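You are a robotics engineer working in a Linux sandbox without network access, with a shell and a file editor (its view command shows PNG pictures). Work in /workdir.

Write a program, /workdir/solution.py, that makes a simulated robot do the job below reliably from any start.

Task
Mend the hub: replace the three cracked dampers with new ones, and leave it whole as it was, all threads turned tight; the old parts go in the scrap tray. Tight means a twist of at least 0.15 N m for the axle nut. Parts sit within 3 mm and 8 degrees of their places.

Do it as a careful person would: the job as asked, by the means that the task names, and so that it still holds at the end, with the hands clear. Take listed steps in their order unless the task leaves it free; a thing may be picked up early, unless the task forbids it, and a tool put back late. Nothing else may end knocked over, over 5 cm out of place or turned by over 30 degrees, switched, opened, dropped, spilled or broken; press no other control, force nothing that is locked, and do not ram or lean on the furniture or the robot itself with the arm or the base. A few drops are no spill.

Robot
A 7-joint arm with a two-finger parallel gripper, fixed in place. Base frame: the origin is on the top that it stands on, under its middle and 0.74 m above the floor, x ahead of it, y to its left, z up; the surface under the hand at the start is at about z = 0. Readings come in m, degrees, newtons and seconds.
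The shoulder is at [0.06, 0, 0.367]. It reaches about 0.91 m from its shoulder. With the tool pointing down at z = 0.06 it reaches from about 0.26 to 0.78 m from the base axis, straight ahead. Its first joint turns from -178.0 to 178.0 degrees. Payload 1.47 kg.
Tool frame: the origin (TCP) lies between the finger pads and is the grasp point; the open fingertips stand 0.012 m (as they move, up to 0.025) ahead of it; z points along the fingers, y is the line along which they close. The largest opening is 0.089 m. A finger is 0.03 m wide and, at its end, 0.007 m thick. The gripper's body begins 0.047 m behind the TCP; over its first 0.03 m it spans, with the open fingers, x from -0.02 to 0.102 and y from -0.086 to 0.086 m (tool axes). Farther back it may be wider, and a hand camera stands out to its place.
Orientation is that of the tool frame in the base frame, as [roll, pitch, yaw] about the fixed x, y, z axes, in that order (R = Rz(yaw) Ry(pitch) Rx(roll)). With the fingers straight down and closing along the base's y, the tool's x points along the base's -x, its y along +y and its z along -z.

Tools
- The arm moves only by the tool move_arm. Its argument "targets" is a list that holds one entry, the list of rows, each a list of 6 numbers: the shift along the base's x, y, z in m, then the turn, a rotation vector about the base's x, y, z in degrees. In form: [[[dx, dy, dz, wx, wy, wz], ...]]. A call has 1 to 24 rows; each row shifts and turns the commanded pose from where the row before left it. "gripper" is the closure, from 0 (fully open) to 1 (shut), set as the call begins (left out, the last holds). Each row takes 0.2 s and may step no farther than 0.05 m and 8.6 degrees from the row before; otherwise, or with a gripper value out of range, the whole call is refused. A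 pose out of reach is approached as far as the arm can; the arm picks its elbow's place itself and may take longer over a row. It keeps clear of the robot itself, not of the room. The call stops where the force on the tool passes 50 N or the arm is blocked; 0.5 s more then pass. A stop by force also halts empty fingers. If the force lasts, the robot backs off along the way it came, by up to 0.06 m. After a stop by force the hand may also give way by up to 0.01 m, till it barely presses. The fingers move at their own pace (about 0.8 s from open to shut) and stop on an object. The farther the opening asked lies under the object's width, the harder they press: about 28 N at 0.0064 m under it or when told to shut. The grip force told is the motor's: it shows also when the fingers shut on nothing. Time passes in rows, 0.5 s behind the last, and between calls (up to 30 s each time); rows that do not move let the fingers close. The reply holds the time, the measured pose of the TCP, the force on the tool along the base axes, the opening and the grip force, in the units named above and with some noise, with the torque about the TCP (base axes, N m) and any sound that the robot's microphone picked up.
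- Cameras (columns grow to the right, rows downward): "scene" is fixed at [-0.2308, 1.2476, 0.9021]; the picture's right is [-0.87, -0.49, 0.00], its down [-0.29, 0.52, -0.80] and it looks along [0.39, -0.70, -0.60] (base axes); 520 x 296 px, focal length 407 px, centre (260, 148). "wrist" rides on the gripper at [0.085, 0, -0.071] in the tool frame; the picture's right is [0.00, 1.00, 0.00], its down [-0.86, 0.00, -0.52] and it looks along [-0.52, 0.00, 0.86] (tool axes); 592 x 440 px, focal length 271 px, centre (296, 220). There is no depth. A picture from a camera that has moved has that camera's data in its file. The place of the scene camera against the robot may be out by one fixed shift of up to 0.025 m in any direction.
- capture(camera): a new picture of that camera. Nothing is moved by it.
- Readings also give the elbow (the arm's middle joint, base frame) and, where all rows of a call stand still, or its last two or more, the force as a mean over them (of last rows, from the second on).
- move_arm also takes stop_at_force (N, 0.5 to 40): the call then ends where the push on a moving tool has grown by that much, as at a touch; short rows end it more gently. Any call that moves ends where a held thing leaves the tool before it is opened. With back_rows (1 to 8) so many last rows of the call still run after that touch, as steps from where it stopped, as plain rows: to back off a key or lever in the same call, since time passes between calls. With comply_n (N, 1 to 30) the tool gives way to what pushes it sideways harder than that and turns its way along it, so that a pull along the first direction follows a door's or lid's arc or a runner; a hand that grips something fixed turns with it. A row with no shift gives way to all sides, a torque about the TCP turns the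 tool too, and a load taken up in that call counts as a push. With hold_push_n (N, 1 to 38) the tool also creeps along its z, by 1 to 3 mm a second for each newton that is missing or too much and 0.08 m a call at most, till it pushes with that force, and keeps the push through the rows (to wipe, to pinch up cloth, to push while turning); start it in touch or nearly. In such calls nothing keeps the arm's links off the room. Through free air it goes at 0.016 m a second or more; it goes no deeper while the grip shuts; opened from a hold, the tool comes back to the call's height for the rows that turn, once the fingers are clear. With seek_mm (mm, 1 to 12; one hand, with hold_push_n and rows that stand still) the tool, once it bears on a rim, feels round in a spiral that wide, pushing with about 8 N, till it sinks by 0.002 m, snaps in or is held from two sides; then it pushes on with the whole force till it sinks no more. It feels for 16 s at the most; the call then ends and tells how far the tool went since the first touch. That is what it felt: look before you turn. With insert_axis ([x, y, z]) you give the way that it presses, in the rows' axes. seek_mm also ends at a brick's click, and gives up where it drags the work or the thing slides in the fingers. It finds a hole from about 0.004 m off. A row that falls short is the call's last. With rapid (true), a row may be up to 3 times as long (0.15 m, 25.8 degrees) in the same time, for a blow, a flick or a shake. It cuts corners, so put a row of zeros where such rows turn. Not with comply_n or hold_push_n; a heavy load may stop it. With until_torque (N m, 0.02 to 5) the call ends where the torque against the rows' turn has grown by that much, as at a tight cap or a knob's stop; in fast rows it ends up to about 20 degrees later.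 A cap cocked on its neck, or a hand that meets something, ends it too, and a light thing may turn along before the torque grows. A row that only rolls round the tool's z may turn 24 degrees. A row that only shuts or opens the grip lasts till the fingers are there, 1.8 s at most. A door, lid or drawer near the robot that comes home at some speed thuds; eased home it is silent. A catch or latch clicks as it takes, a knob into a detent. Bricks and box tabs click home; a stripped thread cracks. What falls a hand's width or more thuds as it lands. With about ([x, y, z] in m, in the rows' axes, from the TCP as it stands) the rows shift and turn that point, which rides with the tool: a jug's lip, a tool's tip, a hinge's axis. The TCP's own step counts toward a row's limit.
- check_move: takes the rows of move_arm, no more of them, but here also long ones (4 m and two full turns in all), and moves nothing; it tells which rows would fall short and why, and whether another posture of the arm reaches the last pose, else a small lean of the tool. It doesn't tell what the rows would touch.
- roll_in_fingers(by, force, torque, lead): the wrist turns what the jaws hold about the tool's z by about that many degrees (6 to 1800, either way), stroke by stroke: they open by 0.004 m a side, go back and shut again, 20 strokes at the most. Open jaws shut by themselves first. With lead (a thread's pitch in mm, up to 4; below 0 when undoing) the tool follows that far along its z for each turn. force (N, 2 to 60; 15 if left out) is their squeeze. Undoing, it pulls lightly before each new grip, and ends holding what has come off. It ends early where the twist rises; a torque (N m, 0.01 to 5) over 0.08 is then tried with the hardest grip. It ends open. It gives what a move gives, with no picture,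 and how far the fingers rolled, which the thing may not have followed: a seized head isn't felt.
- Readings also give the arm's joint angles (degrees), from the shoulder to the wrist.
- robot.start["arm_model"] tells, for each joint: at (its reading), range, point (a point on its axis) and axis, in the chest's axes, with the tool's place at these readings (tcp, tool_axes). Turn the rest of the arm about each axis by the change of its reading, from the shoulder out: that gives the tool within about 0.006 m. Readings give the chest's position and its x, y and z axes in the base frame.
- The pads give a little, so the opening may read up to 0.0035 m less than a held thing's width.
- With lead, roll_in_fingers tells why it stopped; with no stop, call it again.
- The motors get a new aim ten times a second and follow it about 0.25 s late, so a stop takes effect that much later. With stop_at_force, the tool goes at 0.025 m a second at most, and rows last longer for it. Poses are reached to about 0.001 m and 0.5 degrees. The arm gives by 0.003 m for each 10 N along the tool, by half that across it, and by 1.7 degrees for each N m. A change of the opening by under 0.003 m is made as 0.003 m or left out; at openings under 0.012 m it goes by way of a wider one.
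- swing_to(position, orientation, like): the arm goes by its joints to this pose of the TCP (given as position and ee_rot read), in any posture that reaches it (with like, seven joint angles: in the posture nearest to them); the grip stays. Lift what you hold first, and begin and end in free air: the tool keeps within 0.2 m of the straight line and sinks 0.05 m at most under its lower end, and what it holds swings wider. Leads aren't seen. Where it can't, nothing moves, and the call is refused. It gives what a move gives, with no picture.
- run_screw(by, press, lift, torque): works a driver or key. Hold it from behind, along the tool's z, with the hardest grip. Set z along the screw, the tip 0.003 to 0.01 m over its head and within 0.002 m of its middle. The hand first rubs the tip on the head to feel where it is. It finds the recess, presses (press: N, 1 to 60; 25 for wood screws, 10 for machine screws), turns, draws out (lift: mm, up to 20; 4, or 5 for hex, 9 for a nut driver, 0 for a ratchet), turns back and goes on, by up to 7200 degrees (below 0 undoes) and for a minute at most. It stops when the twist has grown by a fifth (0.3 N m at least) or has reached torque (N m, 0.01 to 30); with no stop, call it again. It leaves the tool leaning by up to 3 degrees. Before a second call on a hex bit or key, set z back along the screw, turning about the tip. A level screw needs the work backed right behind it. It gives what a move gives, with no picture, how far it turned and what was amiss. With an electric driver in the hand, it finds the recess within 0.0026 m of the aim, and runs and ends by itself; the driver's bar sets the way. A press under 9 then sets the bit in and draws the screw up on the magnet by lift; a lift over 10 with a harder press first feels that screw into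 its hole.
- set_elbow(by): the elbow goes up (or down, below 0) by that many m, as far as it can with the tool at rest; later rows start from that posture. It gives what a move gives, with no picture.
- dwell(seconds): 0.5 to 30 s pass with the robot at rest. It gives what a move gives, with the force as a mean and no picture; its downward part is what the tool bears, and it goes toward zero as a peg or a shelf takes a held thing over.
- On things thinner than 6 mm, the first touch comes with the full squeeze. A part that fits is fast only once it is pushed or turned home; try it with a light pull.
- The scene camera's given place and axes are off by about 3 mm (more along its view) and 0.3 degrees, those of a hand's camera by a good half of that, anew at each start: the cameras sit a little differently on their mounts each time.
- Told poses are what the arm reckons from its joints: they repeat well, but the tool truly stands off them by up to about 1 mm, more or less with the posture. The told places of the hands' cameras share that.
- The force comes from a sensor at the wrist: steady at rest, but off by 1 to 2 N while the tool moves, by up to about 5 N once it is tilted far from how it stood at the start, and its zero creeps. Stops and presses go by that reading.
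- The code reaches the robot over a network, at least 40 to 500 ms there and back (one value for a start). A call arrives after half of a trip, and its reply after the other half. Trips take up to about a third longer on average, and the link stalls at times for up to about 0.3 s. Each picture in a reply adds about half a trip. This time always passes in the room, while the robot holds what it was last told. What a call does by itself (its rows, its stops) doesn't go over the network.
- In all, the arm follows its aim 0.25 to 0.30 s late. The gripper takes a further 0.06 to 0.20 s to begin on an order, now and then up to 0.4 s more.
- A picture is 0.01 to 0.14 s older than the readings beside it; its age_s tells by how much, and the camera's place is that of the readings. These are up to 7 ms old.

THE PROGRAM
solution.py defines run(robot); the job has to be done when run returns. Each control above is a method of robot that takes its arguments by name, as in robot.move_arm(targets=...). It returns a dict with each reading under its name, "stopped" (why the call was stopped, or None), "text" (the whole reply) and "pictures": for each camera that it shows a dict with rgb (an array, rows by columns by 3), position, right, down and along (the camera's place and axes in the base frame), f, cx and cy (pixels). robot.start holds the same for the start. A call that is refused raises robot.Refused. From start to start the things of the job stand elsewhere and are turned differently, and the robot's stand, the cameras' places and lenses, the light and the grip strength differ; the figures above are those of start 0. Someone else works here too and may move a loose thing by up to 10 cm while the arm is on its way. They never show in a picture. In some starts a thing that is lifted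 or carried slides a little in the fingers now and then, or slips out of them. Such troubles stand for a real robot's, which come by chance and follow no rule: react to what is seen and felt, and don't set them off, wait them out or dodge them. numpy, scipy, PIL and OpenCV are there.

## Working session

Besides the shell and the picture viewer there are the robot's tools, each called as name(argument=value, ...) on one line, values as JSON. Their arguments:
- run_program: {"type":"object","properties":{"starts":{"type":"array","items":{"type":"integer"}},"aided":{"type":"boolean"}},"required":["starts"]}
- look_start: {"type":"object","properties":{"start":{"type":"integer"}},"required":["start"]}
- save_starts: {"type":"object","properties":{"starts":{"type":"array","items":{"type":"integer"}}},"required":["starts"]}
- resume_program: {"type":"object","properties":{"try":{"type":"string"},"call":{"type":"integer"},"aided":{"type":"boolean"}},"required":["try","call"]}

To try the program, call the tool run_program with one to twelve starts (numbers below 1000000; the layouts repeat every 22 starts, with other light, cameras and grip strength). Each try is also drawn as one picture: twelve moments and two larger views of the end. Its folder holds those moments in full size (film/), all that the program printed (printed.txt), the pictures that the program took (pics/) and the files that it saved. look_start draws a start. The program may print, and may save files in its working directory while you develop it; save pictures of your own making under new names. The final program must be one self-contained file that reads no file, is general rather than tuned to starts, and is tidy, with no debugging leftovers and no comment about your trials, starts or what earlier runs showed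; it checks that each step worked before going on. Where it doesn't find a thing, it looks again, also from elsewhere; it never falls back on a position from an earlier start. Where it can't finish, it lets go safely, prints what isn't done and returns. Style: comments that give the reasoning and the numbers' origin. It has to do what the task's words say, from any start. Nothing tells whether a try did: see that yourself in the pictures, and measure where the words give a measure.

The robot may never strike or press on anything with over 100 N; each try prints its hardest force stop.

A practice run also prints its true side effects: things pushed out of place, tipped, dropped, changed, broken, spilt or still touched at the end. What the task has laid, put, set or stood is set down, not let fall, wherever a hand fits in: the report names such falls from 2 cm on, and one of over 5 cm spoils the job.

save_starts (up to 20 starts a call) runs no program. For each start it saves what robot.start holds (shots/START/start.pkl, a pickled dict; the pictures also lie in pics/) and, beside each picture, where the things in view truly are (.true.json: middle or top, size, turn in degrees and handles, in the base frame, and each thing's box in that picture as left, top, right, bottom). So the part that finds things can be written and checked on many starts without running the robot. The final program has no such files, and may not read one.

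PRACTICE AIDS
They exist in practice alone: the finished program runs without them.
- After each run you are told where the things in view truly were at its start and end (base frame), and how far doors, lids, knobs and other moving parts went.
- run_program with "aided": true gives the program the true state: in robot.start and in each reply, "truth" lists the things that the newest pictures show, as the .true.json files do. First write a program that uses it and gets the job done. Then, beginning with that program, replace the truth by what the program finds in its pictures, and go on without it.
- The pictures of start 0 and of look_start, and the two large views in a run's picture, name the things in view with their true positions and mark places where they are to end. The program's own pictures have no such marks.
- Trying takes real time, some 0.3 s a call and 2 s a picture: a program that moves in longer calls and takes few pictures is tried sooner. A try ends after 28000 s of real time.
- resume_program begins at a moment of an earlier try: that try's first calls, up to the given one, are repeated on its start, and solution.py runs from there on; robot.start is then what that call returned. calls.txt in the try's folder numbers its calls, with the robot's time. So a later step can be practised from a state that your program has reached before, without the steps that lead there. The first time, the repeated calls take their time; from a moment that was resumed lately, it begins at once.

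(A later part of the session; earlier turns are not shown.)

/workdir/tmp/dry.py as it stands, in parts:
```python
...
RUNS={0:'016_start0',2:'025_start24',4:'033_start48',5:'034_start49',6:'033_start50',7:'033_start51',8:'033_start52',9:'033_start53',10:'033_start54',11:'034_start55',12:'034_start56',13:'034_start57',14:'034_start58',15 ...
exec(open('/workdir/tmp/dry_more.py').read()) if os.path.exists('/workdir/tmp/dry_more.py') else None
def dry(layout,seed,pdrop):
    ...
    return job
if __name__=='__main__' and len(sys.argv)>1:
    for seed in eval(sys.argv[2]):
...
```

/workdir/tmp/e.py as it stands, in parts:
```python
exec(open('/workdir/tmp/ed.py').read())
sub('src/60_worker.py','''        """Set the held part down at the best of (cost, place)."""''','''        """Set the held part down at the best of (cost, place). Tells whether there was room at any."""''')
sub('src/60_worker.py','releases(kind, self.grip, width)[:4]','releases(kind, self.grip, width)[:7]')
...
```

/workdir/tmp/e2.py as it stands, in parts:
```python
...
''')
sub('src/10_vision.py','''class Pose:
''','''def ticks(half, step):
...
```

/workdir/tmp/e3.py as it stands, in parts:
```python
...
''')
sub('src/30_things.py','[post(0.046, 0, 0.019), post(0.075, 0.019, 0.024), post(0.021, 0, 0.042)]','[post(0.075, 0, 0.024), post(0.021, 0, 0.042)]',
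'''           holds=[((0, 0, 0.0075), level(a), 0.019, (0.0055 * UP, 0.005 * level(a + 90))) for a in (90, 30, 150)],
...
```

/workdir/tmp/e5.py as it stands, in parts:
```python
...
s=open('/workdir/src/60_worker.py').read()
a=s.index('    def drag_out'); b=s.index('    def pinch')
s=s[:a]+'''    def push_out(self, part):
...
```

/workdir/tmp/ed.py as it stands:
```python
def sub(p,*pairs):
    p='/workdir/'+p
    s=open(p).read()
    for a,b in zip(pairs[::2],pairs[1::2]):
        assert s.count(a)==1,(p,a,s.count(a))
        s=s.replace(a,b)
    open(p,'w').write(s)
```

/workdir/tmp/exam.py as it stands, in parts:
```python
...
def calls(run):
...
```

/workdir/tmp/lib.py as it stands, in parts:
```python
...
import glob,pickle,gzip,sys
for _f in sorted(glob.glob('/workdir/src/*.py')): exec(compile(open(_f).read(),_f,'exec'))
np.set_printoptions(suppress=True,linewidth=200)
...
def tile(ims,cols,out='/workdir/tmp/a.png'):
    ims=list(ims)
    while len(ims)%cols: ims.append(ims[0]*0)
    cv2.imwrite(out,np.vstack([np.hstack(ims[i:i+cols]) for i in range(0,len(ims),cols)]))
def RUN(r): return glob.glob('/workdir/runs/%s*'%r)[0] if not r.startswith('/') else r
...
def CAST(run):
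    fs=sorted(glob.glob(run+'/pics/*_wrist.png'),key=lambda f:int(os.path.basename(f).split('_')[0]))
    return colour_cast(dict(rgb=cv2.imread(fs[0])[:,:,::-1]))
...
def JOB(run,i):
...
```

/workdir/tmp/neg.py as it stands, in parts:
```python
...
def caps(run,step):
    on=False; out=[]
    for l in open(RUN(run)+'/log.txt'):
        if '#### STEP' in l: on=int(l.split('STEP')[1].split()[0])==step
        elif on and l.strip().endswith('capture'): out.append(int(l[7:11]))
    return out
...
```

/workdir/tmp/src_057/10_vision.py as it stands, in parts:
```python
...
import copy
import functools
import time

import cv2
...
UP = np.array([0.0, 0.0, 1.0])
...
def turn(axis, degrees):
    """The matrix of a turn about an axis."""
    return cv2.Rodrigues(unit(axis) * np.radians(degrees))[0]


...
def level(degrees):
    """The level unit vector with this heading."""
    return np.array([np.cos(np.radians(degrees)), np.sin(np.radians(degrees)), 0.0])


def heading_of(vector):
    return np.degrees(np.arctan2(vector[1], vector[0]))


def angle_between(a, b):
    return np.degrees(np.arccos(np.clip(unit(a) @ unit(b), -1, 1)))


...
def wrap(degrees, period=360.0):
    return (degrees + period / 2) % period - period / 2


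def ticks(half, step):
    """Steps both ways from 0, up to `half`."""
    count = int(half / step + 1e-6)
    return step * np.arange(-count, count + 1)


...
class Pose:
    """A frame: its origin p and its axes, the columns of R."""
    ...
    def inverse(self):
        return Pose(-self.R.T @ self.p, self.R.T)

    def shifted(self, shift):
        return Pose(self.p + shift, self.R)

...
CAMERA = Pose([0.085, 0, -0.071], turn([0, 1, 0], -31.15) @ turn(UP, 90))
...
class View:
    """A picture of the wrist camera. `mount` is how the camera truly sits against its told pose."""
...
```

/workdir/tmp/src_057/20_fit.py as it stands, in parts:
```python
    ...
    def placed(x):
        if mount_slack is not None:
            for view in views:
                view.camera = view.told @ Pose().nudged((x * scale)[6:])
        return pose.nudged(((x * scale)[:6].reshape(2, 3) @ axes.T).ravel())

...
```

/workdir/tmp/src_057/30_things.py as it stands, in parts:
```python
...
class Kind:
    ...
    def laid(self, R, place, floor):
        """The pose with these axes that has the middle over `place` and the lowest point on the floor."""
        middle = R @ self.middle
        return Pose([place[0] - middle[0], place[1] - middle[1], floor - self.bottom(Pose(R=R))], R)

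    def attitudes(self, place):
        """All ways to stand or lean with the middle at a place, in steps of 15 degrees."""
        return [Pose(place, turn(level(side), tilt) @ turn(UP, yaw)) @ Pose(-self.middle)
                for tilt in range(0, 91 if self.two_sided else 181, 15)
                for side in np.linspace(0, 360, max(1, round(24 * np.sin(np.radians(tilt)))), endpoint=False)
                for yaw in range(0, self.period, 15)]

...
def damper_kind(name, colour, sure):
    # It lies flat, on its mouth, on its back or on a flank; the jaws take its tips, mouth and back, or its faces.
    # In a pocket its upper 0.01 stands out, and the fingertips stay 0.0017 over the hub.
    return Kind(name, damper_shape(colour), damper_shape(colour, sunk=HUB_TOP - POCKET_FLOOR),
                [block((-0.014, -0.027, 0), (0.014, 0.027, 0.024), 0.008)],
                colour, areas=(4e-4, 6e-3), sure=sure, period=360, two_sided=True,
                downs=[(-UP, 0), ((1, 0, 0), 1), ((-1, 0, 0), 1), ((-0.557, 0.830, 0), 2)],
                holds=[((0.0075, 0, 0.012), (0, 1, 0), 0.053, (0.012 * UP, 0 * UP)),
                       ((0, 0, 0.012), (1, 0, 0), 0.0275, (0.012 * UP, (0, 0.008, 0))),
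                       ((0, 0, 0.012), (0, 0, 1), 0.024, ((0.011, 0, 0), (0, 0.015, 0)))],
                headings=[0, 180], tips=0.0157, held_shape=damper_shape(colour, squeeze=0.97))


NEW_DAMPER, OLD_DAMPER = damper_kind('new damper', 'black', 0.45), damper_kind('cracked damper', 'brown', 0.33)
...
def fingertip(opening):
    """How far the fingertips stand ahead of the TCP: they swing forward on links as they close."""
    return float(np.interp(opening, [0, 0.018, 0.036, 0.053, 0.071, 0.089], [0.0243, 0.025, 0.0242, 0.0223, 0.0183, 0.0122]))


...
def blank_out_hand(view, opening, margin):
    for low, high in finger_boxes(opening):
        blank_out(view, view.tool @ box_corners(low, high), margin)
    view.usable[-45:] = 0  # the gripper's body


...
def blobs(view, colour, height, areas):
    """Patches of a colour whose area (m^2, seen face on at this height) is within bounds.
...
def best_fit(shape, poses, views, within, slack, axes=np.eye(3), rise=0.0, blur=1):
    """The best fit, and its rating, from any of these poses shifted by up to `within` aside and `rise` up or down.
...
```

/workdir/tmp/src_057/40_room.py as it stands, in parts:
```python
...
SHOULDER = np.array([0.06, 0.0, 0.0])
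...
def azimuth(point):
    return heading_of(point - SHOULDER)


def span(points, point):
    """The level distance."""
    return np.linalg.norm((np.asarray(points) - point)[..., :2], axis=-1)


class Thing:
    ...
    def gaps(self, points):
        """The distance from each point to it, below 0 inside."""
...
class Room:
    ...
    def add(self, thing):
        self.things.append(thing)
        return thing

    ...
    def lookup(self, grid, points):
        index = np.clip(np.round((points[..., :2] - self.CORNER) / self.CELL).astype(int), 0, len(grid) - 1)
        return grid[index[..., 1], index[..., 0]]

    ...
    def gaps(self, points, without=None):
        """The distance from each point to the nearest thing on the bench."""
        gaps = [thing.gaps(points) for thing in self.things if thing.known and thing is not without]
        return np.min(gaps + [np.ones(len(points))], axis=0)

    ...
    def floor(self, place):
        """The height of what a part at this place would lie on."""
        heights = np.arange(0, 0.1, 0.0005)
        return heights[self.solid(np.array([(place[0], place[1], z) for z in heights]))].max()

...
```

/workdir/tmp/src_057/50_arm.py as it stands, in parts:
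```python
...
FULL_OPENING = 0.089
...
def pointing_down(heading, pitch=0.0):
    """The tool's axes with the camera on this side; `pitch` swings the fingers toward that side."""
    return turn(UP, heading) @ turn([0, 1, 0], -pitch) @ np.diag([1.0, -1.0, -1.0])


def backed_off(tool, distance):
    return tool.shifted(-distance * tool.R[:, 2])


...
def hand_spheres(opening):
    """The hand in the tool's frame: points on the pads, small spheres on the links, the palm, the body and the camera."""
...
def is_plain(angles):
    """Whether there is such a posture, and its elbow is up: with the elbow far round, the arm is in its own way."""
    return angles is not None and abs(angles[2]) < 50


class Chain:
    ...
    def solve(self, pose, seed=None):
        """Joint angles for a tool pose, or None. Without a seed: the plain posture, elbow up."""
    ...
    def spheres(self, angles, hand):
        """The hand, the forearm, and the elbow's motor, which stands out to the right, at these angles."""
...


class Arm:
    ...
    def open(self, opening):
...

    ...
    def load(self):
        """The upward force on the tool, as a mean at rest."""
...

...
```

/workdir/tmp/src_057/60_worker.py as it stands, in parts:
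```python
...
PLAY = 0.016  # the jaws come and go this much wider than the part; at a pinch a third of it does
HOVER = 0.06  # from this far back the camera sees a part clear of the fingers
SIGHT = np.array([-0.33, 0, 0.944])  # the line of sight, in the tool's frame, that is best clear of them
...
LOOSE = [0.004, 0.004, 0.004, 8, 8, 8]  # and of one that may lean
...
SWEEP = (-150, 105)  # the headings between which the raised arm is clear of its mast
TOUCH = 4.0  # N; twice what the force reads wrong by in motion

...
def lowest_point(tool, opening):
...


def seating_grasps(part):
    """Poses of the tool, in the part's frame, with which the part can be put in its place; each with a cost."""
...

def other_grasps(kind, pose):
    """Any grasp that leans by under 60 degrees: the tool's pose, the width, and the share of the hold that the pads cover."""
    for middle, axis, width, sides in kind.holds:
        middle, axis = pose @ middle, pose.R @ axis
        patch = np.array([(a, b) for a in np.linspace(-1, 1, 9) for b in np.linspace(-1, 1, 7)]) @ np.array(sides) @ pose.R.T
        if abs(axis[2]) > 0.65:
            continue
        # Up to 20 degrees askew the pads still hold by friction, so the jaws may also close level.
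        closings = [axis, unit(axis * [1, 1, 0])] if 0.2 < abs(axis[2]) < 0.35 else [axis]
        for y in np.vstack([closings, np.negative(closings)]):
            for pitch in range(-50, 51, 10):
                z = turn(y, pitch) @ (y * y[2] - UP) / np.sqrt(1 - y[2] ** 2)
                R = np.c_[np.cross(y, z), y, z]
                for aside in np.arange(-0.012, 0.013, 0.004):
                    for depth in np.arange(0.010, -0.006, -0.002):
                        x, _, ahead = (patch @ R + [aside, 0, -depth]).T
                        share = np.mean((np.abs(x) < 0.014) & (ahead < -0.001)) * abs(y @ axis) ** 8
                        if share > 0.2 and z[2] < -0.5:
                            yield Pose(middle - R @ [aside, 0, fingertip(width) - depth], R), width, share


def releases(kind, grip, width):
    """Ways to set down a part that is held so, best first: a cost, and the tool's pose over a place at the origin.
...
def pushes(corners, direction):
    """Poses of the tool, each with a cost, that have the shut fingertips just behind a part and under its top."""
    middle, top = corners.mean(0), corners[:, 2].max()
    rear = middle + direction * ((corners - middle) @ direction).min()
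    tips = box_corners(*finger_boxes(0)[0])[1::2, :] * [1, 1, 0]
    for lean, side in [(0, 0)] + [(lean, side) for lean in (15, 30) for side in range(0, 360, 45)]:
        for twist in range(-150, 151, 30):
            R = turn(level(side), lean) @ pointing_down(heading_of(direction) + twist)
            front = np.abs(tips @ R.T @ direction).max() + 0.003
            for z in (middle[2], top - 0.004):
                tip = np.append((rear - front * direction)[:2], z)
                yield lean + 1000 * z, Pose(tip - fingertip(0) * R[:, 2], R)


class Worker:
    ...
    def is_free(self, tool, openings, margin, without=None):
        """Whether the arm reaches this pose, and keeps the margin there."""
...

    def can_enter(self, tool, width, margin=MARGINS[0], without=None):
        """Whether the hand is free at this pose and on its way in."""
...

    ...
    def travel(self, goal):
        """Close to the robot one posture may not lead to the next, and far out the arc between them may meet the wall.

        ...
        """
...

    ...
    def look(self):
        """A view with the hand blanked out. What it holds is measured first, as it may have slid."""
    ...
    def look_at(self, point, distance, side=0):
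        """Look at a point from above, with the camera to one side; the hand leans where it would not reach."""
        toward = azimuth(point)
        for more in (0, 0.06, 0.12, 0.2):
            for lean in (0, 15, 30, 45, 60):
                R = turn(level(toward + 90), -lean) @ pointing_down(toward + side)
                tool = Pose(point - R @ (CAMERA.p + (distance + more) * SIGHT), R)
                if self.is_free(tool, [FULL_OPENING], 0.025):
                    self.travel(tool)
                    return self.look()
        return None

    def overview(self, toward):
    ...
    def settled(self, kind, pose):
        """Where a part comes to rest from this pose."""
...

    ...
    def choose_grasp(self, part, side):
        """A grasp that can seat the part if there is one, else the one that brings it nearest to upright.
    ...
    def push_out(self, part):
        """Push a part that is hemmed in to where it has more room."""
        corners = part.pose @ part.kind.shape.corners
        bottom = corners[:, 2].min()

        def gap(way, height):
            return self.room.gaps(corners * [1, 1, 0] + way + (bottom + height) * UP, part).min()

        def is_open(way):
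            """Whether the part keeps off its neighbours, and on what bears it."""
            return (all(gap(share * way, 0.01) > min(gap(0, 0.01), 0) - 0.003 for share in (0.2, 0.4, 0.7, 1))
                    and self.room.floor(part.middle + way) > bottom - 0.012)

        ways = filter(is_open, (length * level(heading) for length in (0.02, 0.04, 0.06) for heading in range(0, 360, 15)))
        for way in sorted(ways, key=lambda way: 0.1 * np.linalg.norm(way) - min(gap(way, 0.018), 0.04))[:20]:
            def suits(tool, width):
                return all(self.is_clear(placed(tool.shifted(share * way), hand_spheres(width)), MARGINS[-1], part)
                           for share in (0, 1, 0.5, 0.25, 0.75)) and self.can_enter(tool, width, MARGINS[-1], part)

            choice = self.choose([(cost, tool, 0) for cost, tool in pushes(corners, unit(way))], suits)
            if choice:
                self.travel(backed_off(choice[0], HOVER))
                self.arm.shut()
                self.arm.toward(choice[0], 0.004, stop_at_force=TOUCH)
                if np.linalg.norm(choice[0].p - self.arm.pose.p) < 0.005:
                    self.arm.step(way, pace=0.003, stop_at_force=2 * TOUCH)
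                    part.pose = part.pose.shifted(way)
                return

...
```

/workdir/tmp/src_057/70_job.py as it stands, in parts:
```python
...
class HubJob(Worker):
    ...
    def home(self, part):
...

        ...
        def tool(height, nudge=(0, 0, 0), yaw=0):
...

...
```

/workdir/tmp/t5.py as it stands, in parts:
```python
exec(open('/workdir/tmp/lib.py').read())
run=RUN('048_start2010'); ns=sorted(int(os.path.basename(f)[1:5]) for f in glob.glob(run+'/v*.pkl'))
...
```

View /workdir/runs/058_start6244/film.png

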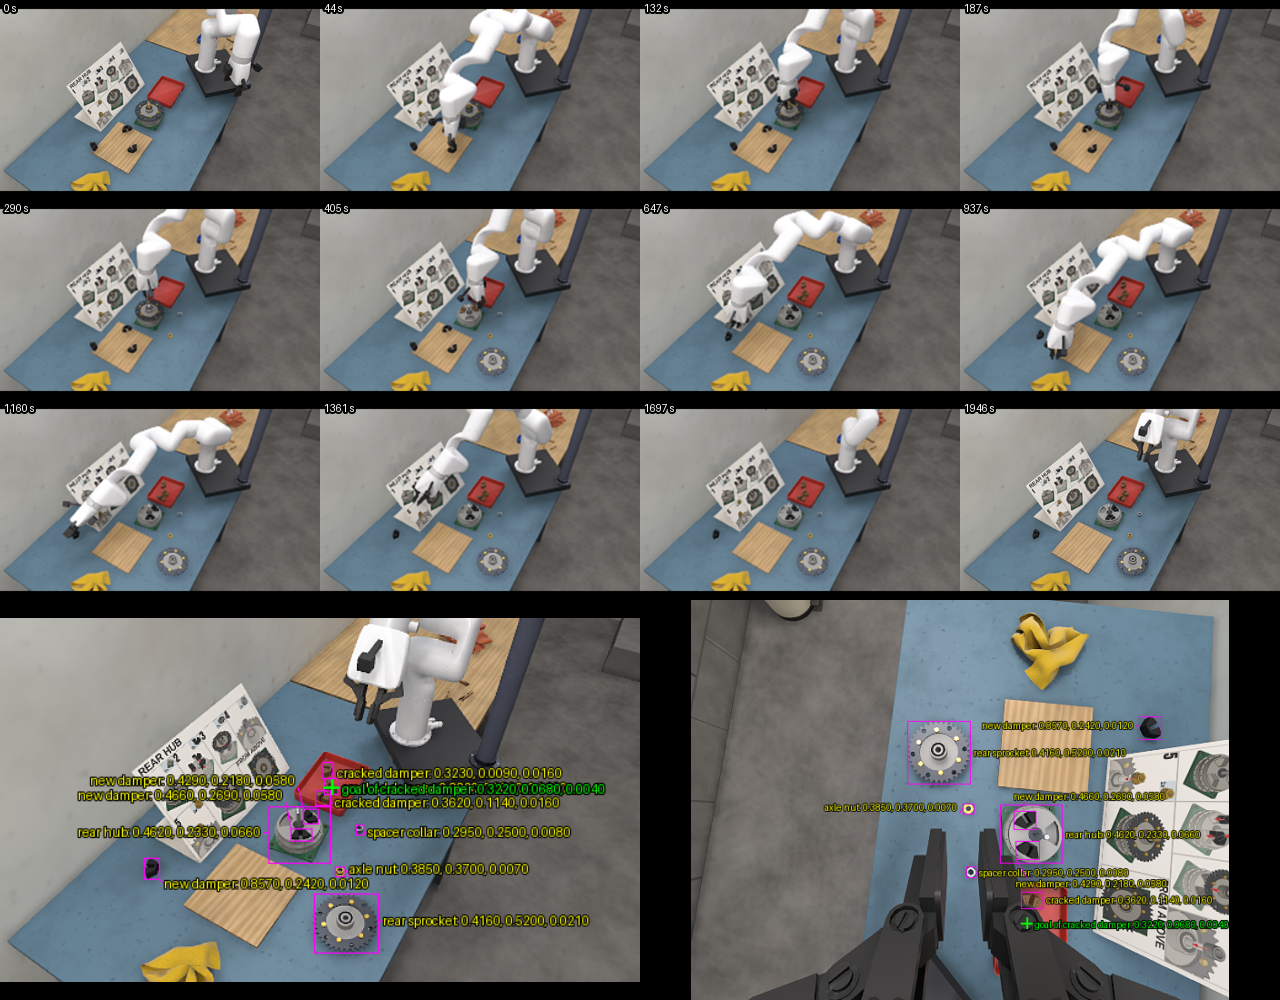

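```bash
cd /workdir && cat > tmp/t7.py <<'E'
exec(open('/workdir/tmp/lib.py').read())
import json
run=RUN('058_start6244'); caps=[int(l.split()[0]) for l in open(run+'/calls.txt') if l.strip().endswith('capture')]
fs=sorted(glob.glob(run+'/pics/*_wrist.png'),key=lambda f:int(os.path.basename(f).split('_')[0]))[1:]
print(len(caps),len(fs), json.load(open(fs[0][:-3]+'json')).keys())
def V(n):
    f=fs[caps.index(n)]; j=json.load(open(f[:-3]+'json')); j['rgb']=cv2.imread(f)[:,:,::-1]
    return View(j,CAST(run),Pose())
if __name__=='__main__':
  ims=[]
  for n in [c for c in caps if c>=260][:40]:
    v=V(n); blank_out_hand(v,0.06,3)
    b=[p[:2].round(3).tolist() for p,s in blobs(v,'black',0.012,(4e-4,6e-3)) if s>0.6 and span(p,[0.8,0.28,0])<0.15]
    print(n,v.tool.p.round(2),b,end=' | ' if len(ims)%2==0 else '\n'); 
    im=cv2.resize(v.rgb[:,:,::-1],(296,220),interpolation=cv2.INTER_AREA); cv2.putText(im,str(n),(2,14),0,0.5,(0,255,0)); ims.append(im)
  tile(ims[:8]+ims[16:24],4)
E
python3 tmp/t7.py
```

```text
209 209 dict_keys(['position', 'right', 'down', 'along', 'f', 'cx', 'cy', 'age_s'])
260 [0.42 0.22 0.15] [] | 263 [0.75 0.34 0.1 ] [[0.766, 0.338]]
271 [0.44 0.24 0.19] [] | 273 [0.46 0.21 0.19] []
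275 [0.74 0.33 0.24] [[0.773, 0.264]] | 277 [0.69 0.24 0.16] [[0.772, 0.269]]
279 [0.73 0.25 0.18] [[0.775, 0.265]] | 289 [0.44 0.24 0.19] []
291 [0.46 0.21 0.19] [] | 293 [0.72 0.23 0.22] [[0.792, 0.27]]
295 [0.71 0.24 0.16] [[0.791, 0.271]] | 297 [0.75 0.26 0.18] [[0.796, 0.271]]
307 [0.44 0.24 0.19] [] | 309 [0.46 0.21 0.19] []
311 [0.72 0.24 0.22] [[0.808, 0.265]] | 313 [0.67 0.2  0.18] [[0.809, 0.277]]
317 [0.77 0.25 0.18] [[0.811, 0.266]] | 327 [0.44 0.24 0.19] []
329 [0.46 0.21 0.19] [] | 331 [0.68 0.22 0.19] [[0.821, 0.259]]
333 [0.68 0.19 0.18] [] | 337 [0.78 0.25 0.18] [[0.824, 0.26]]
340 [0.72 0.46 0.09] [] | 344 [0.74 0.43 0.09] []
347 [0.76 0.27 0.23] [[0.825, 0.261]] | 349 [0.79 0.22 0.26] [[0.819, 0.259]]
352 [0.79 0.25 0.15] [[0.824, 0.26]] | 362 [0.44 0.24 0.19] []
364 [0.46 0.21 0.19] [] | 366 [0.7  0.21 0.19] [[0.823, 0.258]]
369 [0.79 0.2  0.31] [[0.821, 0.258]] | 372 [0.78 0.25 0.18] [[0.827, 0.259]]
382 [0.44 0.24 0.19] [] | 384 [0.46 0.21 0.19] []
386 [0.69 0.2  0.19] [[0.832, 0.249]] | 388 [0.72 0.17 0.29] [[0.836, 0.264]]
390 [0.78 0.25 0.24] [[0.836, 0.25]] | 393 [0.74 0.47 0.11] []
396 [0.75 0.44 0.11] [] | 398 [0.77 0.25 0.23] [[0.837, 0.251]]
```

View /workdir/tmp/a.png

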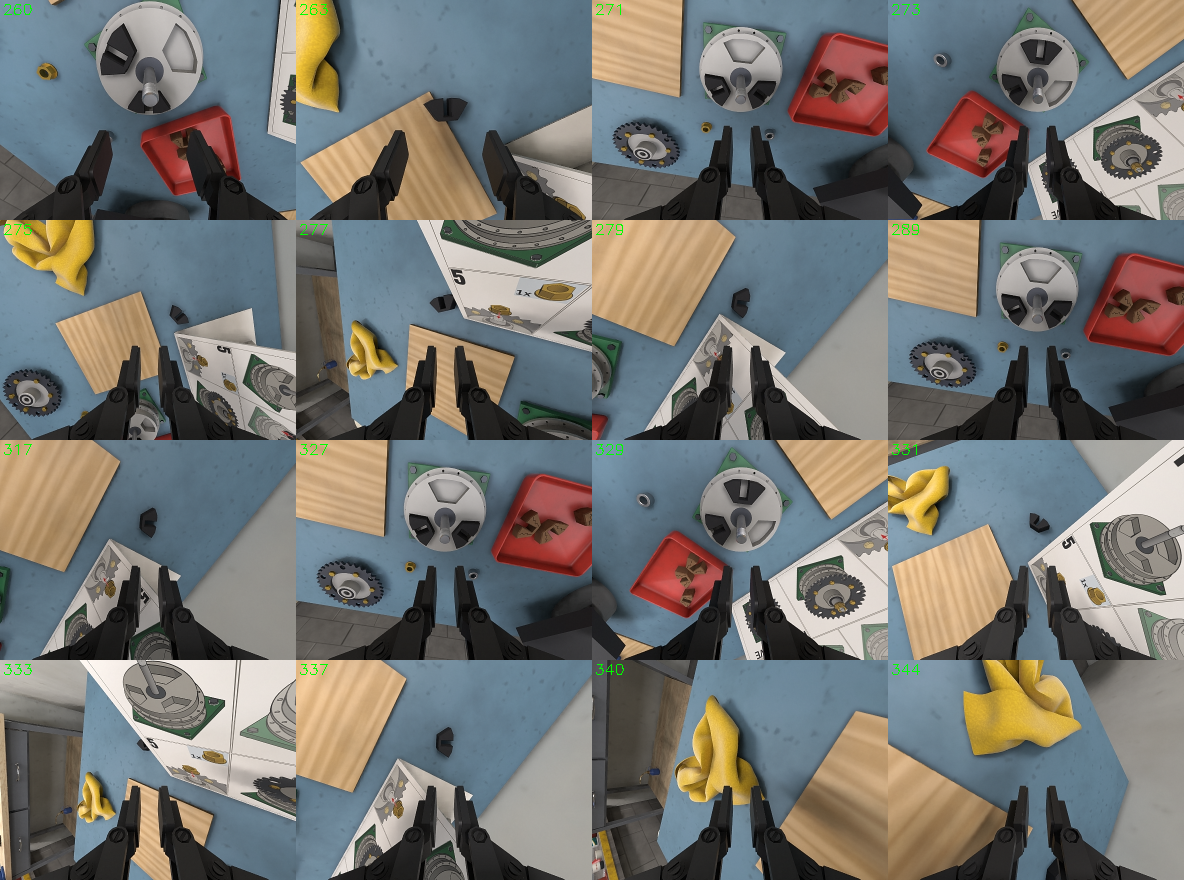

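```bash
cd /workdir && cat > tmp/t8.py <<'E'
__name__='x'
exec(open('/workdir/tmp/t7.py').read())
job=JOB('057_start3098',14); k=NEW_DAMPER; part=job.spares[2]
vs=[V(277),V(279)]
for v in vs: blank_out_hand(v,0.03,3)
pose,r=best_fit(k.shape,k.attitudes(np.array([0.773,0.265,0.012])),vs,0.02,LOOSE,rise=0.03,blur=2); pose=job.settled(k,pose); print(pose.p,pose.yaw,pose.tilt,r)
part.pose=pose; L=job.room.leaflet.pose; print('leaf frame',(L.inverse()@part.middle).round(3),wrap(pose.yaw-L.yaw),'r',span(part.middle,SHOULDER),'az',azimuth(part.middle))
from collections import Counter
C=Counter(); seen=set(); best=[]
for tool,width,share in other_grasps(k,pose):
    if lowest_point(tool,width)<=0.001: continue
    hand=np.vstack([hand_spheres(round(o,3)) for o in (width,width+PLAY/3)]); res=[]
    for back in (0,HOVER):
        t=backed_off(tool,back); h=placed(t,hand); g=job.room.leaflet.gaps(h[:,:3])-h[:,3]; a=job.arm.chain.solve(t)
        ga=None if a is None else (lambda s:(job.room.leaflet.gaps(s[:,:3])-s[:,3]).min())(job.arm.chain.spheres(a,hand)[len(hand):])
        res.append((round(float(g.min()),3),None if a is None else round(a[2]),ga and round(float(ga),3)))
    key=(width,round(angle_between(tool.R[:,2],-UP)),round(heading_of(tool.R[:,2]),-1),round(tool.yaw,-1))
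    if key not in seen and res[0][1] is not None: print(key,res,len(releases(k,tool.inverse()@pose,width)))
    seen.add(key)
E
python3 tmp/t8.py
```

```text
209 209 dict_keys(['position', 'right', 'down', 'along', 'f', 'cx', 'cy', 'age_s'])
[0.77088429 0.26686136 0.        ] -22.694690509311016 0.0 0.44691444138512215
leaf frame [-0.246  0.018  0.012] 113.15530949068898 r 0.7593230251831038 az 20.575810653519326
(0.053, 40, np.float64(-20.0), np.float64(160.0)) [(-0.02, -26, 0.136), (0.016, -26, 0.188)] 8
(0.053, 30, np.float64(-20.0), np.float64(160.0)) [(-0.022, -16, 0.133), (0.012, -16, 0.18)] 8
(0.053, 20, np.float64(-20.0), np.float64(160.0)) [(-0.024, -8, 0.122), (0.003, -8, 0.157)] 8
(0.053, 30, np.float64(-20.0), np.float64(-20.0)) [(-0.027, -15, 0.116), (-0.006, -15, 0.164)] 7
(0.053, 40, np.float64(-20.0), np.float64(-20.0)) [(-0.026, -25, 0.123), (0.001, -25, 0.174)] 7
(0.053, 50, np.float64(-20.0), np.float64(-20.0)) [(-0.027, -36, 0.129), (0.007, -36, 0.184)] 6
(0.0275, 30, np.float64(70.0), np.float64(70.0)) [(-0.024, 15, 0.041), (-0.025, 15, 0.045)] 7
(0.0275, 40, np.float64(70.0), np.float64(70.0)) [(-0.037, 24, 0.029), (-0.028, 24, 0.034)] 6
(0.0275, 50, np.float64(70.0), np.float64(70.0)) [(-0.05, 34, 0.013), (-0.047, 33, 0.02)] 5
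(0.0275, 40, np.float64(70.0), np.float64(-110.0)) [(-0.047, 25, 0.024), (-0.057, 24, 0.027)] 3
(0.0275, 30, np.float64(70.0), np.float64(-110.0)) [(-0.057, 16, 0.036), (-0.048, 15, 0.038)] 4
(0.0275, 20, np.float64(70.0), np.float64(-110.0)) [(-0.044, 9, 0.048), (-0.045, 8, 0.051)] 5
```

```bash
cd /workdir && cat > tmp/dry_more.py <<'E'
RUNS={}
for _r in sorted(glob.glob('/workdir/runs/048*')+glob.glob('/workdir/runs/057*')):
    if os.path.exists(_r+'/state99.pk'): RUNS[int(_r.split('start')[-1])%22]=_r
RUNS=dict(sorted(RUNS.items()))
E
cat > tmp/mc1.py <<'E'
exec(open('/workdir/tmp/lib.py').read()); exec(open('/workdir/tmp/dry_more.py').read())
from multiprocessing import Pool
def samples(l,N):
    job=JOB(RUNS[l],12); rng=np.random.default_rng(l); out=[]
    for i,part in enumerate(job.spares):
        k=part.kind; n=0
        for _ in range(200):
            place=part.middle+rng.uniform(0.04,0.1)*level(rng.uniform(0,360)); pose=k.laid(turn(UP,rng.uniform(0,360)),place,job.room.floor(place)+0.0002)
            c=pose@k.shape.corners
            if job.room.gaps(c+0.001*UP,part).min()>0.0005 and job.room.gaps(c*[1,1,0]+0.025*UP,part).min()>0.005 and job.room.lookup(job.room.to_edge,place)>0.03 and job.room.lookup(job.room.to_cloth,c).min()>0.005:
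                out.append((l,i,pose.p,pose.R)); n+=1
                if n==N: break
    return out
class No(Exception): pass
def one(a):
    l,i,p,R=a; job=JOB(RUNS[l],12); part=job.spares[i]; part.pose=Pose(p,R); part.goal=job.home(part)
    def po(part): raise No
    job.push_out=po; t=time.time()
    try: g=job.choose_grasp(part,0); r=1
    except No: r=0
    return a,r,time.time()-t,span(part.middle,SHOULDER),job.room.leaflet.pose.inverse()@part.middle
if __name__=='__main__':
    A=sum([samples(l,int(sys.argv[1])) for l in RUNS],[]) if sys.argv[1].isdigit() else [r[0] for r in pickle.load(open(sys.argv[1],'rb')) if not r[1]]
    with Pool(2) as P: R=P.map(one,A,4)
    if sys.argv[1].isdigit(): pickle.dump(R,open('tmp/mc1.pk','wb'))
    F=[r for r in R if not r[1]]; print(len(RUNS),len(R),'no grasp',len(F),'mean time %.1f, fail time %.1f'%(np.mean([r[2] for r in R]),np.mean([r[2] for r in F])))
    print('; '.join('L%d r%.2f (%.2f %.2f)'%(r[0][0],r[3],*r[4][:2]) for r in F))
E
time python3 tmp/mc1.py 12
```

```text
Still running in the background as job /tmp/bash_jobs.1000/de821240fdc8 (pid 15848).
```

```bash
ps aux --sort=-%cpu | head -5 | cut -c1-160; cat /tmp/bash_jobs.1000/de821240fdc8/std*
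```

```text
USER       PID %CPU %MEM    VSZ   RSS TTY      STAT START   TIME COMMAND
root      3486  0.4  0.0      0     0 ?        I    07:37   4:50 [kdamond.0]
```

```bash
cd /workdir && kill -- -$(cat /tmp/bash_jobs.1000/de821240fdc8/pid); python3 - <<'E'
exec(open('/workdir/tmp/ed.py').read())
sub('tmp/mc1.py','''    try: g=job.choose_grasp(part,0); r=1
    except No: r=0
''','''    k=part.kind; r=any(job.can_enter(part.pose@g,k.width,-0.004,part) for _,g in seating_grasps(part)); reach={}
    if not r:
        for tool,width,share in other_grasps(k,part.pose):
            key=tool.R.round(3).tobytes()
            if key not in reach: reach[key]=any(is_plain(job.arm.chain.solve(tool.shifted(d*level(azimuth(tool.p))))) for d in (-0.025,0.025))
            if reach[key] and lowest_point(tool,width)>0.001 and job.can_enter(tool,width,-0.004,part) and releases(k,tool.inverse()@part.pose,width): r=1; break
''')
E
time timeout 550 python3 tmp/mc1.py 10
```

```text
22 660 no grasp 37 mean time 0.2, fail time 0.8
L1 r0.81 (-0.30 0.04); L1 r0.81 (-0.28 0.07); L2 r0.87 (-0.31 0.05); L2 r0.88 (-0.35 -0.02); L2 r0.92 (-0.38 0.02); L2 r0.88 (-0.33 0.05); L2 r0.86 (-0.36 -0.09); L2 r0.91 (-0.38 0.00); L4 r0.85 (-0.29 -0.11); L4 r0.85 (-0.29 -0.10); L4 r0.87 (-0.33 -0.13); L4 r0.72 (-0.19 -0.18); L5 r0.89 (-0.34 -0.12); L5 r0.86 (-0.35 -0.24); L8 r0.85 (-0.46 0.01); L8 r0.87 (-0.48 0.02); L8 r0.88 (-0.48 0.03); L8 r0.85 (-0.43 0.06); L10 r0.89 (-0.36 -0.14); L10 r0.90 (-0.38 -0.13); L14 r0.85 (-0.34 -0.15); L14 r0.84 (-0.34 -0.16); L15 r0.85 (-0.30 0.01); L15 r0.83 (-0.28 -0.01); L15 r0.85 (-0.31 -0.00); L15 r0.80 (-0.25 -0.01); L17 r0.84 (-0.31 -0.02); L18 r0.88 (-0.39 -0.01); L18 r0.85 (-0.35 -0.00); L18 r0.77 (-0.26 -0.01); L18 r0.88 (-0.40 -0.04); L19 r0.75 (-0.27 -0.06); L19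 r0.76 (-0.27 0.03); L19 r0.76 (-0.28 0.08); L19 r0.81 (-0.33 -0.01); L19 r0.84 (-0.35 0.04); L21 r0.82 (-0.33 -0.10)
real	1m23.485s
user	2m39.654s
sys	0m1.687s
```

```bash
cd /workdir && python3 - <<'E'
exec(open('/workdir/tmp/ed.py').read())
sub('src/30_things.py','''                       ((0, 0, 0.012), (0, 0, 1), 0.024, ((0.011, 0, 0), (0, 0.015, 0)))],
''','''                       ((0, 0, 0.012), (0, 0, 1), 0.024, ((0.011, 0, 0), (0, 0.015, 0)))]
                + [((-0.0033, -0.0073 * y, 0.012), (-0.557, 0.830 * y, 0), 0.045, (0.012 * UP, (0.002, 0.0013 * y, 0)))
                   for y in (1, -1)],
''')
E
time timeout 550 python3 tmp/mc1.py tmp/mc1.pk
```

```text
22 37 no grasp 23 mean time 1.5, fail time 1.3
L1 r0.81 (-0.28 0.07); L2 r0.87 (-0.31 0.05); L2 r0.88 (-0.35 -0.02); L2 r0.92 (-0.38 0.02); L2 r0.88 (-0.33 0.05); L2 r0.86 (-0.36 -0.09); L2 r0.91 (-0.38 0.00); L4 r0.87 (-0.33 -0.13); L5 r0.89 (-0.34 -0.12); L5 r0.86 (-0.35 -0.24); L8 r0.87 (-0.48 0.02); L8 r0.88 (-0.48 0.03); L8 r0.85 (-0.43 0.06); L10 r0.89 (-0.36 -0.14); L10 r0.90 (-0.38 -0.13); L15 r0.85 (-0.30 0.01); L15 r0.85 (-0.31 -0.00); L15 r0.80 (-0.25 -0.01); L18 r0.88 (-0.39 -0.01); L18 r0.85 (-0.35 -0.00); L18 r0.88 (-0.40 -0.04); L19 r0.76 (-0.27 0.03); L19 r0.76 (-0.28 0.08)
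real	0m29.356s
user	0m54.647s
sys	0m0.224s
```

```bash
cd /workdir && python3 - <<'E'
exec(open('/workdir/tmp/ed.py').read())
sub('src/10_vision.py','import functools\n','import functools\nimport itertools\n')
sub('src/30_things.py','''    # It lies flat, on its mouth, on its back or on a flank; the jaws take its tips, mouth and back, or its faces.
''','''    # It lies flat, on its mouth, on its back or on a flank.
    # The jaws take its tips, its mouth and back, its faces, or a flank and the far tip.
''')
sub('src/60_worker.py','''def other_grasps(kind, pose):
    """Any grasp that leans by under 60 degrees: the tool's pose, the width, and the share of the hold that the pads cover."""
''','''def other_grasps(kind, pose, asides=ticks(0.012, 0.004), depths=np.arange(0.010, -0.006, -0.002)):
    """Any grasp that leans by under 60 degrees: the tool's pose, the width, and the share of the hold that the pads cover.

    The fingertips go `depths` past the middle of the hold, and `asides` off it.
    """
''')
sub('src/60_worker.py','''                for aside in np.arange(-0.012, 0.013, 0.004):
                    for depth in np.arange(0.010, -0.006, -0.002):
                        x, _, ahead = (patch @ R + [aside, 0, -depth]).T
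                        share = np.mean((np.abs(x) < 0.014) & (ahead < -0.001)) * abs(y @ axis) ** 8
                        if share > 0.2 and z[2] < -0.5:
                            yield Pose(middle - R @ [aside, 0, fingertip(width) - depth], R), width, share
''','''                for aside, depth in itertools.product(asides, depths):
                    x, _, ahead = (patch @ R + [aside, 0, -depth]).T
                    share = np.mean((np.abs(x) < 0.014) & (ahead < -0.001)) * abs(y @ axis) ** 8
                    if share > 0.2 and z[2] < -0.5:
                        yield Pose(middle - R @ [aside, 0, fingertip(width) - depth], R), width, share
''')
sub('src/60_worker.py','''for lean in (15, 30) for side in range(0, 360, 45)]''','''for lean in (15, 30, 45) for side in range(0, 360, 45)]''')
sub('src/60_worker.py','''        """Look at a point from above, with the camera to one side; the hand leans where it would not reach."""
        toward = azimuth(point)
        for more in (0, 0.06, 0.12, 0.2):
            for lean in (0, 15, 30, 45, 60):
                R = turn(level(toward + 90), -lean) @ pointing_down(toward + side)
                tool = Pose(point - R @ (CAMERA.p + (distance + more) * SIGHT), R)
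                if self.is_free(tool, [FULL_OPENING], 0.025):
                    self.travel(tool)
                    return self.look()
        return None
''','''        """Look at a point from above, with the camera to one side and the leaflet not in between.

        Where the hand would not get there it leans, stays farther off, or turns less to the side.
        """
        toward = azimuth(point)
        for share, more, lean in itertools.product((1, 0.3), (0, 0.06, 0.12, 0.2), range(0, 61, 15)):
            R = turn(level(toward + 90), -lean) @ pointing_down(toward + share * side)
            tool = Pose(point - R @ (CAMERA.p + (distance + more) * SIGHT), R)
            sight = np.linspace(point, tool @ CAMERA.p, 20)[3:]
            if self.room.leaflet.gaps(sight).min() > 0 and self.is_free(tool, [FULL_OPENING], 0.025):
                self.travel(tool)
                return self.look()
        return None
''')
sub('src/60_worker.py','''        """Push a part that is hemmed in to where it has more room."""''','''        """Push a part that is hemmed in to where it can be taken, or at least has more room and is in easier reach."""''')
sub('src/60_worker.py','''            return (all(gap(share * way, 0.01) > min(gap(0, 0.01), 0) - 0.003 for share in (0.2, 0.4, 0.7, 1))
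                    and self.room.floor(part.middle + way) > bottom - 0.012)

        ways = filter(is_open, (length * level(heading) for length in (0.02, 0.04, 0.06) for heading in range(0, 360, 15)))
        for way in sorted(ways, key=lambda way: 0.1 * np.linalg.norm(way) - min(gap(way, 0.018), 0.04))[:20]:
''','''            return (all(gap(share * way, 0.0045) > min(gap(0, 0.0045), 0) - 0.003 for share in (0.2, 0.4, 0.7, 1))
                    and self.room.floor(part.middle + way) > bottom - 0.012
                    and self.room.lookup(self.room.to_edge, part.middle + way) > 0.03)

        def cost(way):
            beyond = max(span(part.middle + way, SHOULDER) - UPRIGHT_REACH, 0)
            return 0.1 * np.linalg.norm(way) - min(gap(way, 0.018), 0.04) + 2 * beyond

        def frees(way):
            """A push may fall short, so some grasp has to be free from halfway on."""
            return all(any(self.can_enter(tool, width, without=part)
                           for tool, width, _ in other_grasps(part.kind, part.pose.shifted(share * way), [0], [0.002]))
                       for share in (0.6, 1))

        ways = (length * level(heading) for length in (0.02, 0.04, 0.06) for heading in range(0, 360, 15))
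        ways = sorted(filter(is_open, ways), key=cost)
        for way in itertools.chain(filter(frees, ways), ways[:20]):
''')
sub('src/60_worker.py','''TOUCH = 4.0''','''UPRIGHT_REACH = 0.7  # how far from the shoulder the hand gets to the bench without leaning
TOUCH = 4.0''')
E
cat > tmp/mc2.py <<'E'
exec(open('/workdir/tmp/lib.py').read()); exec(open('/workdir/tmp/dry_more.py').read())
from multiprocessing import Pool
def feasible(job,part):
    k=part.kind; reach={}
    if any(job.can_enter(part.pose@g,k.width,-0.004,part) for _,g in seating_grasps(part)): return True
    for tool,width,share in other_grasps(k,part.pose):
        key=tool.R.round(3).tobytes()
        if key not in reach: reach[key]=any(is_plain(job.arm.chain.solve(tool.shifted(d*level(azimuth(tool.p))))) for d in (-0.025,0.025))
        if reach[key] and lowest_point(tool,width)>0.001 and job.can_enter(tool,width,-0.004,part) and releases(k,tool.inverse()@part.pose,width): return True
    return False
def one(a):
    l,i,p,R=a; job=JOB(RUNS[l],12); part=job.spares[i]; part.pose=Pose(p,R); part.goal=job.home(part); arm=job.arm; t=time.time(); rng=np.random.default_rng(1); out=[]
    job.look=lambda:1; nv=[]
    def tv(g): pass
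    job.travel=tv; arm.shut=lambda:0; arm.step=lambda *a,**k:None
    def tw(g,*a,**k): arm.pose=g
    arm.toward=tw; r0=span(part.middle,SHOULDER); f0=(job.room.leaflet.pose.inverse()@part.middle)[:2].round(2)
    for n in range(4):
        nv.append(sum(bool(job.look_at(part.middle,0.2,s)) for s in (-60,60)))
        if feasible(job,part): return n and 'L%d r%.2f %s ok %s views %s %.0fs'%(l,r0,f0,out,nv,time.time()-t)
        b=part.pose; part.known=False; job.push_out(part); w=part.pose.p-b.p
        if not w.any(): break
        out.append((round(np.linalg.norm(w),2).item(),round(wrap(heading_of(w)-job.room.leaflet.pose.yaw))))
        part.pose=part.kind.laid(turn(UP,rng.normal(0,20))@b.R,b@part.kind.middle+w*(1-0.005/np.linalg.norm(w)),job.room.floor(part.middle)+0.0002)
    return 'L%d r%.2f %s FAIL %s views %s %.0fs'%(l,r0,f0,out,nv,time.time()-t)
if __name__=='__main__':
    A=[r[0] for r in pickle.load(open('tmp/mc1.pk','rb')) if not r[1] and r[3]<0.865]
    A+=[(18,2,np.array([x,y,0.0002]),turn(UP,a)) for x,y,a in ((0.771,0.267,-23),(0.792,0.27,-23),(0.808,0.265,0),(0.823,0.258,-15),(0.857,0.242,-15))]
    with Pool(2) as P:
        for r in P.imap(one,A):
            if r: print(r,flush=True)
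E
time timeout 550 python3 tmp/mc2.py
```

```text
L1 r0.81 [-0.28  0.07] FAIL [(0.04, -3)] views [2, 2] 81s
L2 r0.86 [-0.36 -0.09] FAIL [] views [2] 154s
L5 r0.86 [-0.35 -0.24] FAIL [(0.02, -120), (0.02, 105), (0.02, -150)] views [2, 2, 2, 2] 421s
L8 r0.85 [-0.43  0.06] FAIL [] views [2] 226s
L15 r0.85 [-0.3   0.01] FAIL [] views [2] 124s
real	9m10.020s
user	0m0.475s
sys	0m0.074s
```

```bash
cd /workdir; pgrep -af "mc2|mc1" | cut -c1-120; cmp solution.py tmp/final_058.py && echo "solution.py = tested final 058"; diff -rq src tmp/src_057; cat > tmp/t9.py <<'E'
__name__='x'
exec(open('/workdir/tmp/mc2.py').read())
import cProfile,pstats
pr=cProfile.Profile(); pr.enable()
print(one((18,2,np.array([0.771,0.267,0.0002]),turn(UP,-23))), one((18,2,np.array([0.823,0.258,0.0002]),turn(UP,-15))))
pr.disable(); import io; s=io.StringIO(); pstats.Stats(pr,stream=s).sort_stats('cumtime').print_stats(12); print('\n'.join(l[:110] for l in s.getvalue().split('\n')[6:20]))
E
timeout 280 python3 tmp/t9.py
```

```text
solution.py = tested final 058
Files src/10_vision.py and tmp/src_057/10_vision.py differ
Files src/30_things.py and tmp/src_057/30_things.py differ
Files src/60_worker.py and tmp/src_057/60_worker.py differ
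```

```bash
cd /workdir; cat > tmp/t9.py <<'E'
__name__='x'
exec(open('/workdir/tmp/mc2.py').read())
import cProfile,pstats,signal,io
def h(*a): raise KeyboardInterrupt
signal.signal(signal.SIGALRM,h)
for a in ((18,2,np.array([0.771,0.267,0.0002]),turn(UP,-23)),(18,2,np.array([0.823,0.258,0.0002]),turn(UP,-15))):
    pr=cProfile.Profile(); signal.alarm(25); pr.enable()
    try: print(one(a))
    except KeyboardInterrupt: print('cut')
    pr.disable(); signal.alarm(0); s=io.StringIO(); pstats.Stats(pr,stream=s).sort_stats('cumtime').print_stats(11); print('\n'.join(l[:110].replace('/workdir/src/','') for l in s.getvalue().split('\n')[7:18]))
E
timeout 100 python3 tmp/t9.py
```

```text
cut
10049/6441    0.006    0.000   22.787    0.004 {built-in method builtins.all}
        1    0.004    0.004   20.633   20.633 60_worker.py:383(push_out)
    11428    0.060    0.000   15.886    0.001 60_worker.py:115(is_clear)
    11927    0.116    0.000   15.707    0.001 40_room.py:120(gaps)
    11428    0.082    0.000   15.617    0.001 40_room.py:130(clearance)
   155358   13.948    0.000   15.415    0.000 40_room.py:36(gaps)
     5447    0.016    0.000   14.883    0.003 60_worker.py:125(can_enter)
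     5475    0.028    0.000   14.878    0.003 60_worker.py:119(is_free)
    10896    0.017    0.000   14.862    0.001 60_worker.py:127(<genexpr>)
      191    0.002    0.000   11.365    0.060 {built-in method builtins.any}

cut
7421/1437    0.005    0.000   23.532    0.016 {built-in method builtins.all}
        1    0.001    0.001   23.121   23.121 60_worker.py:383(push_out)
      159    0.002    0.000   20.304    0.128 {built-in method builtins.any}
     6484    0.020    0.000   20.255    0.003 60_worker.py:125(can_enter)
    12967    0.020    0.000   20.229    0.002 60_worker.py:127(<genexpr>)
     6499    0.035    0.000   20.210    0.003 60_worker.py:119(is_free)
       68    0.000    0.000   19.194    0.282 60_worker.py:401(frees)
     6052    0.011    0.000   19.190    0.003 60_worker.py:403(<genexpr>)
     8141    0.048    0.000   12.614    0.002 60_worker.py:115(is_clear)
     8785    0.094    0.000   12.490    0.001 40_room.py:120(gaps)
```

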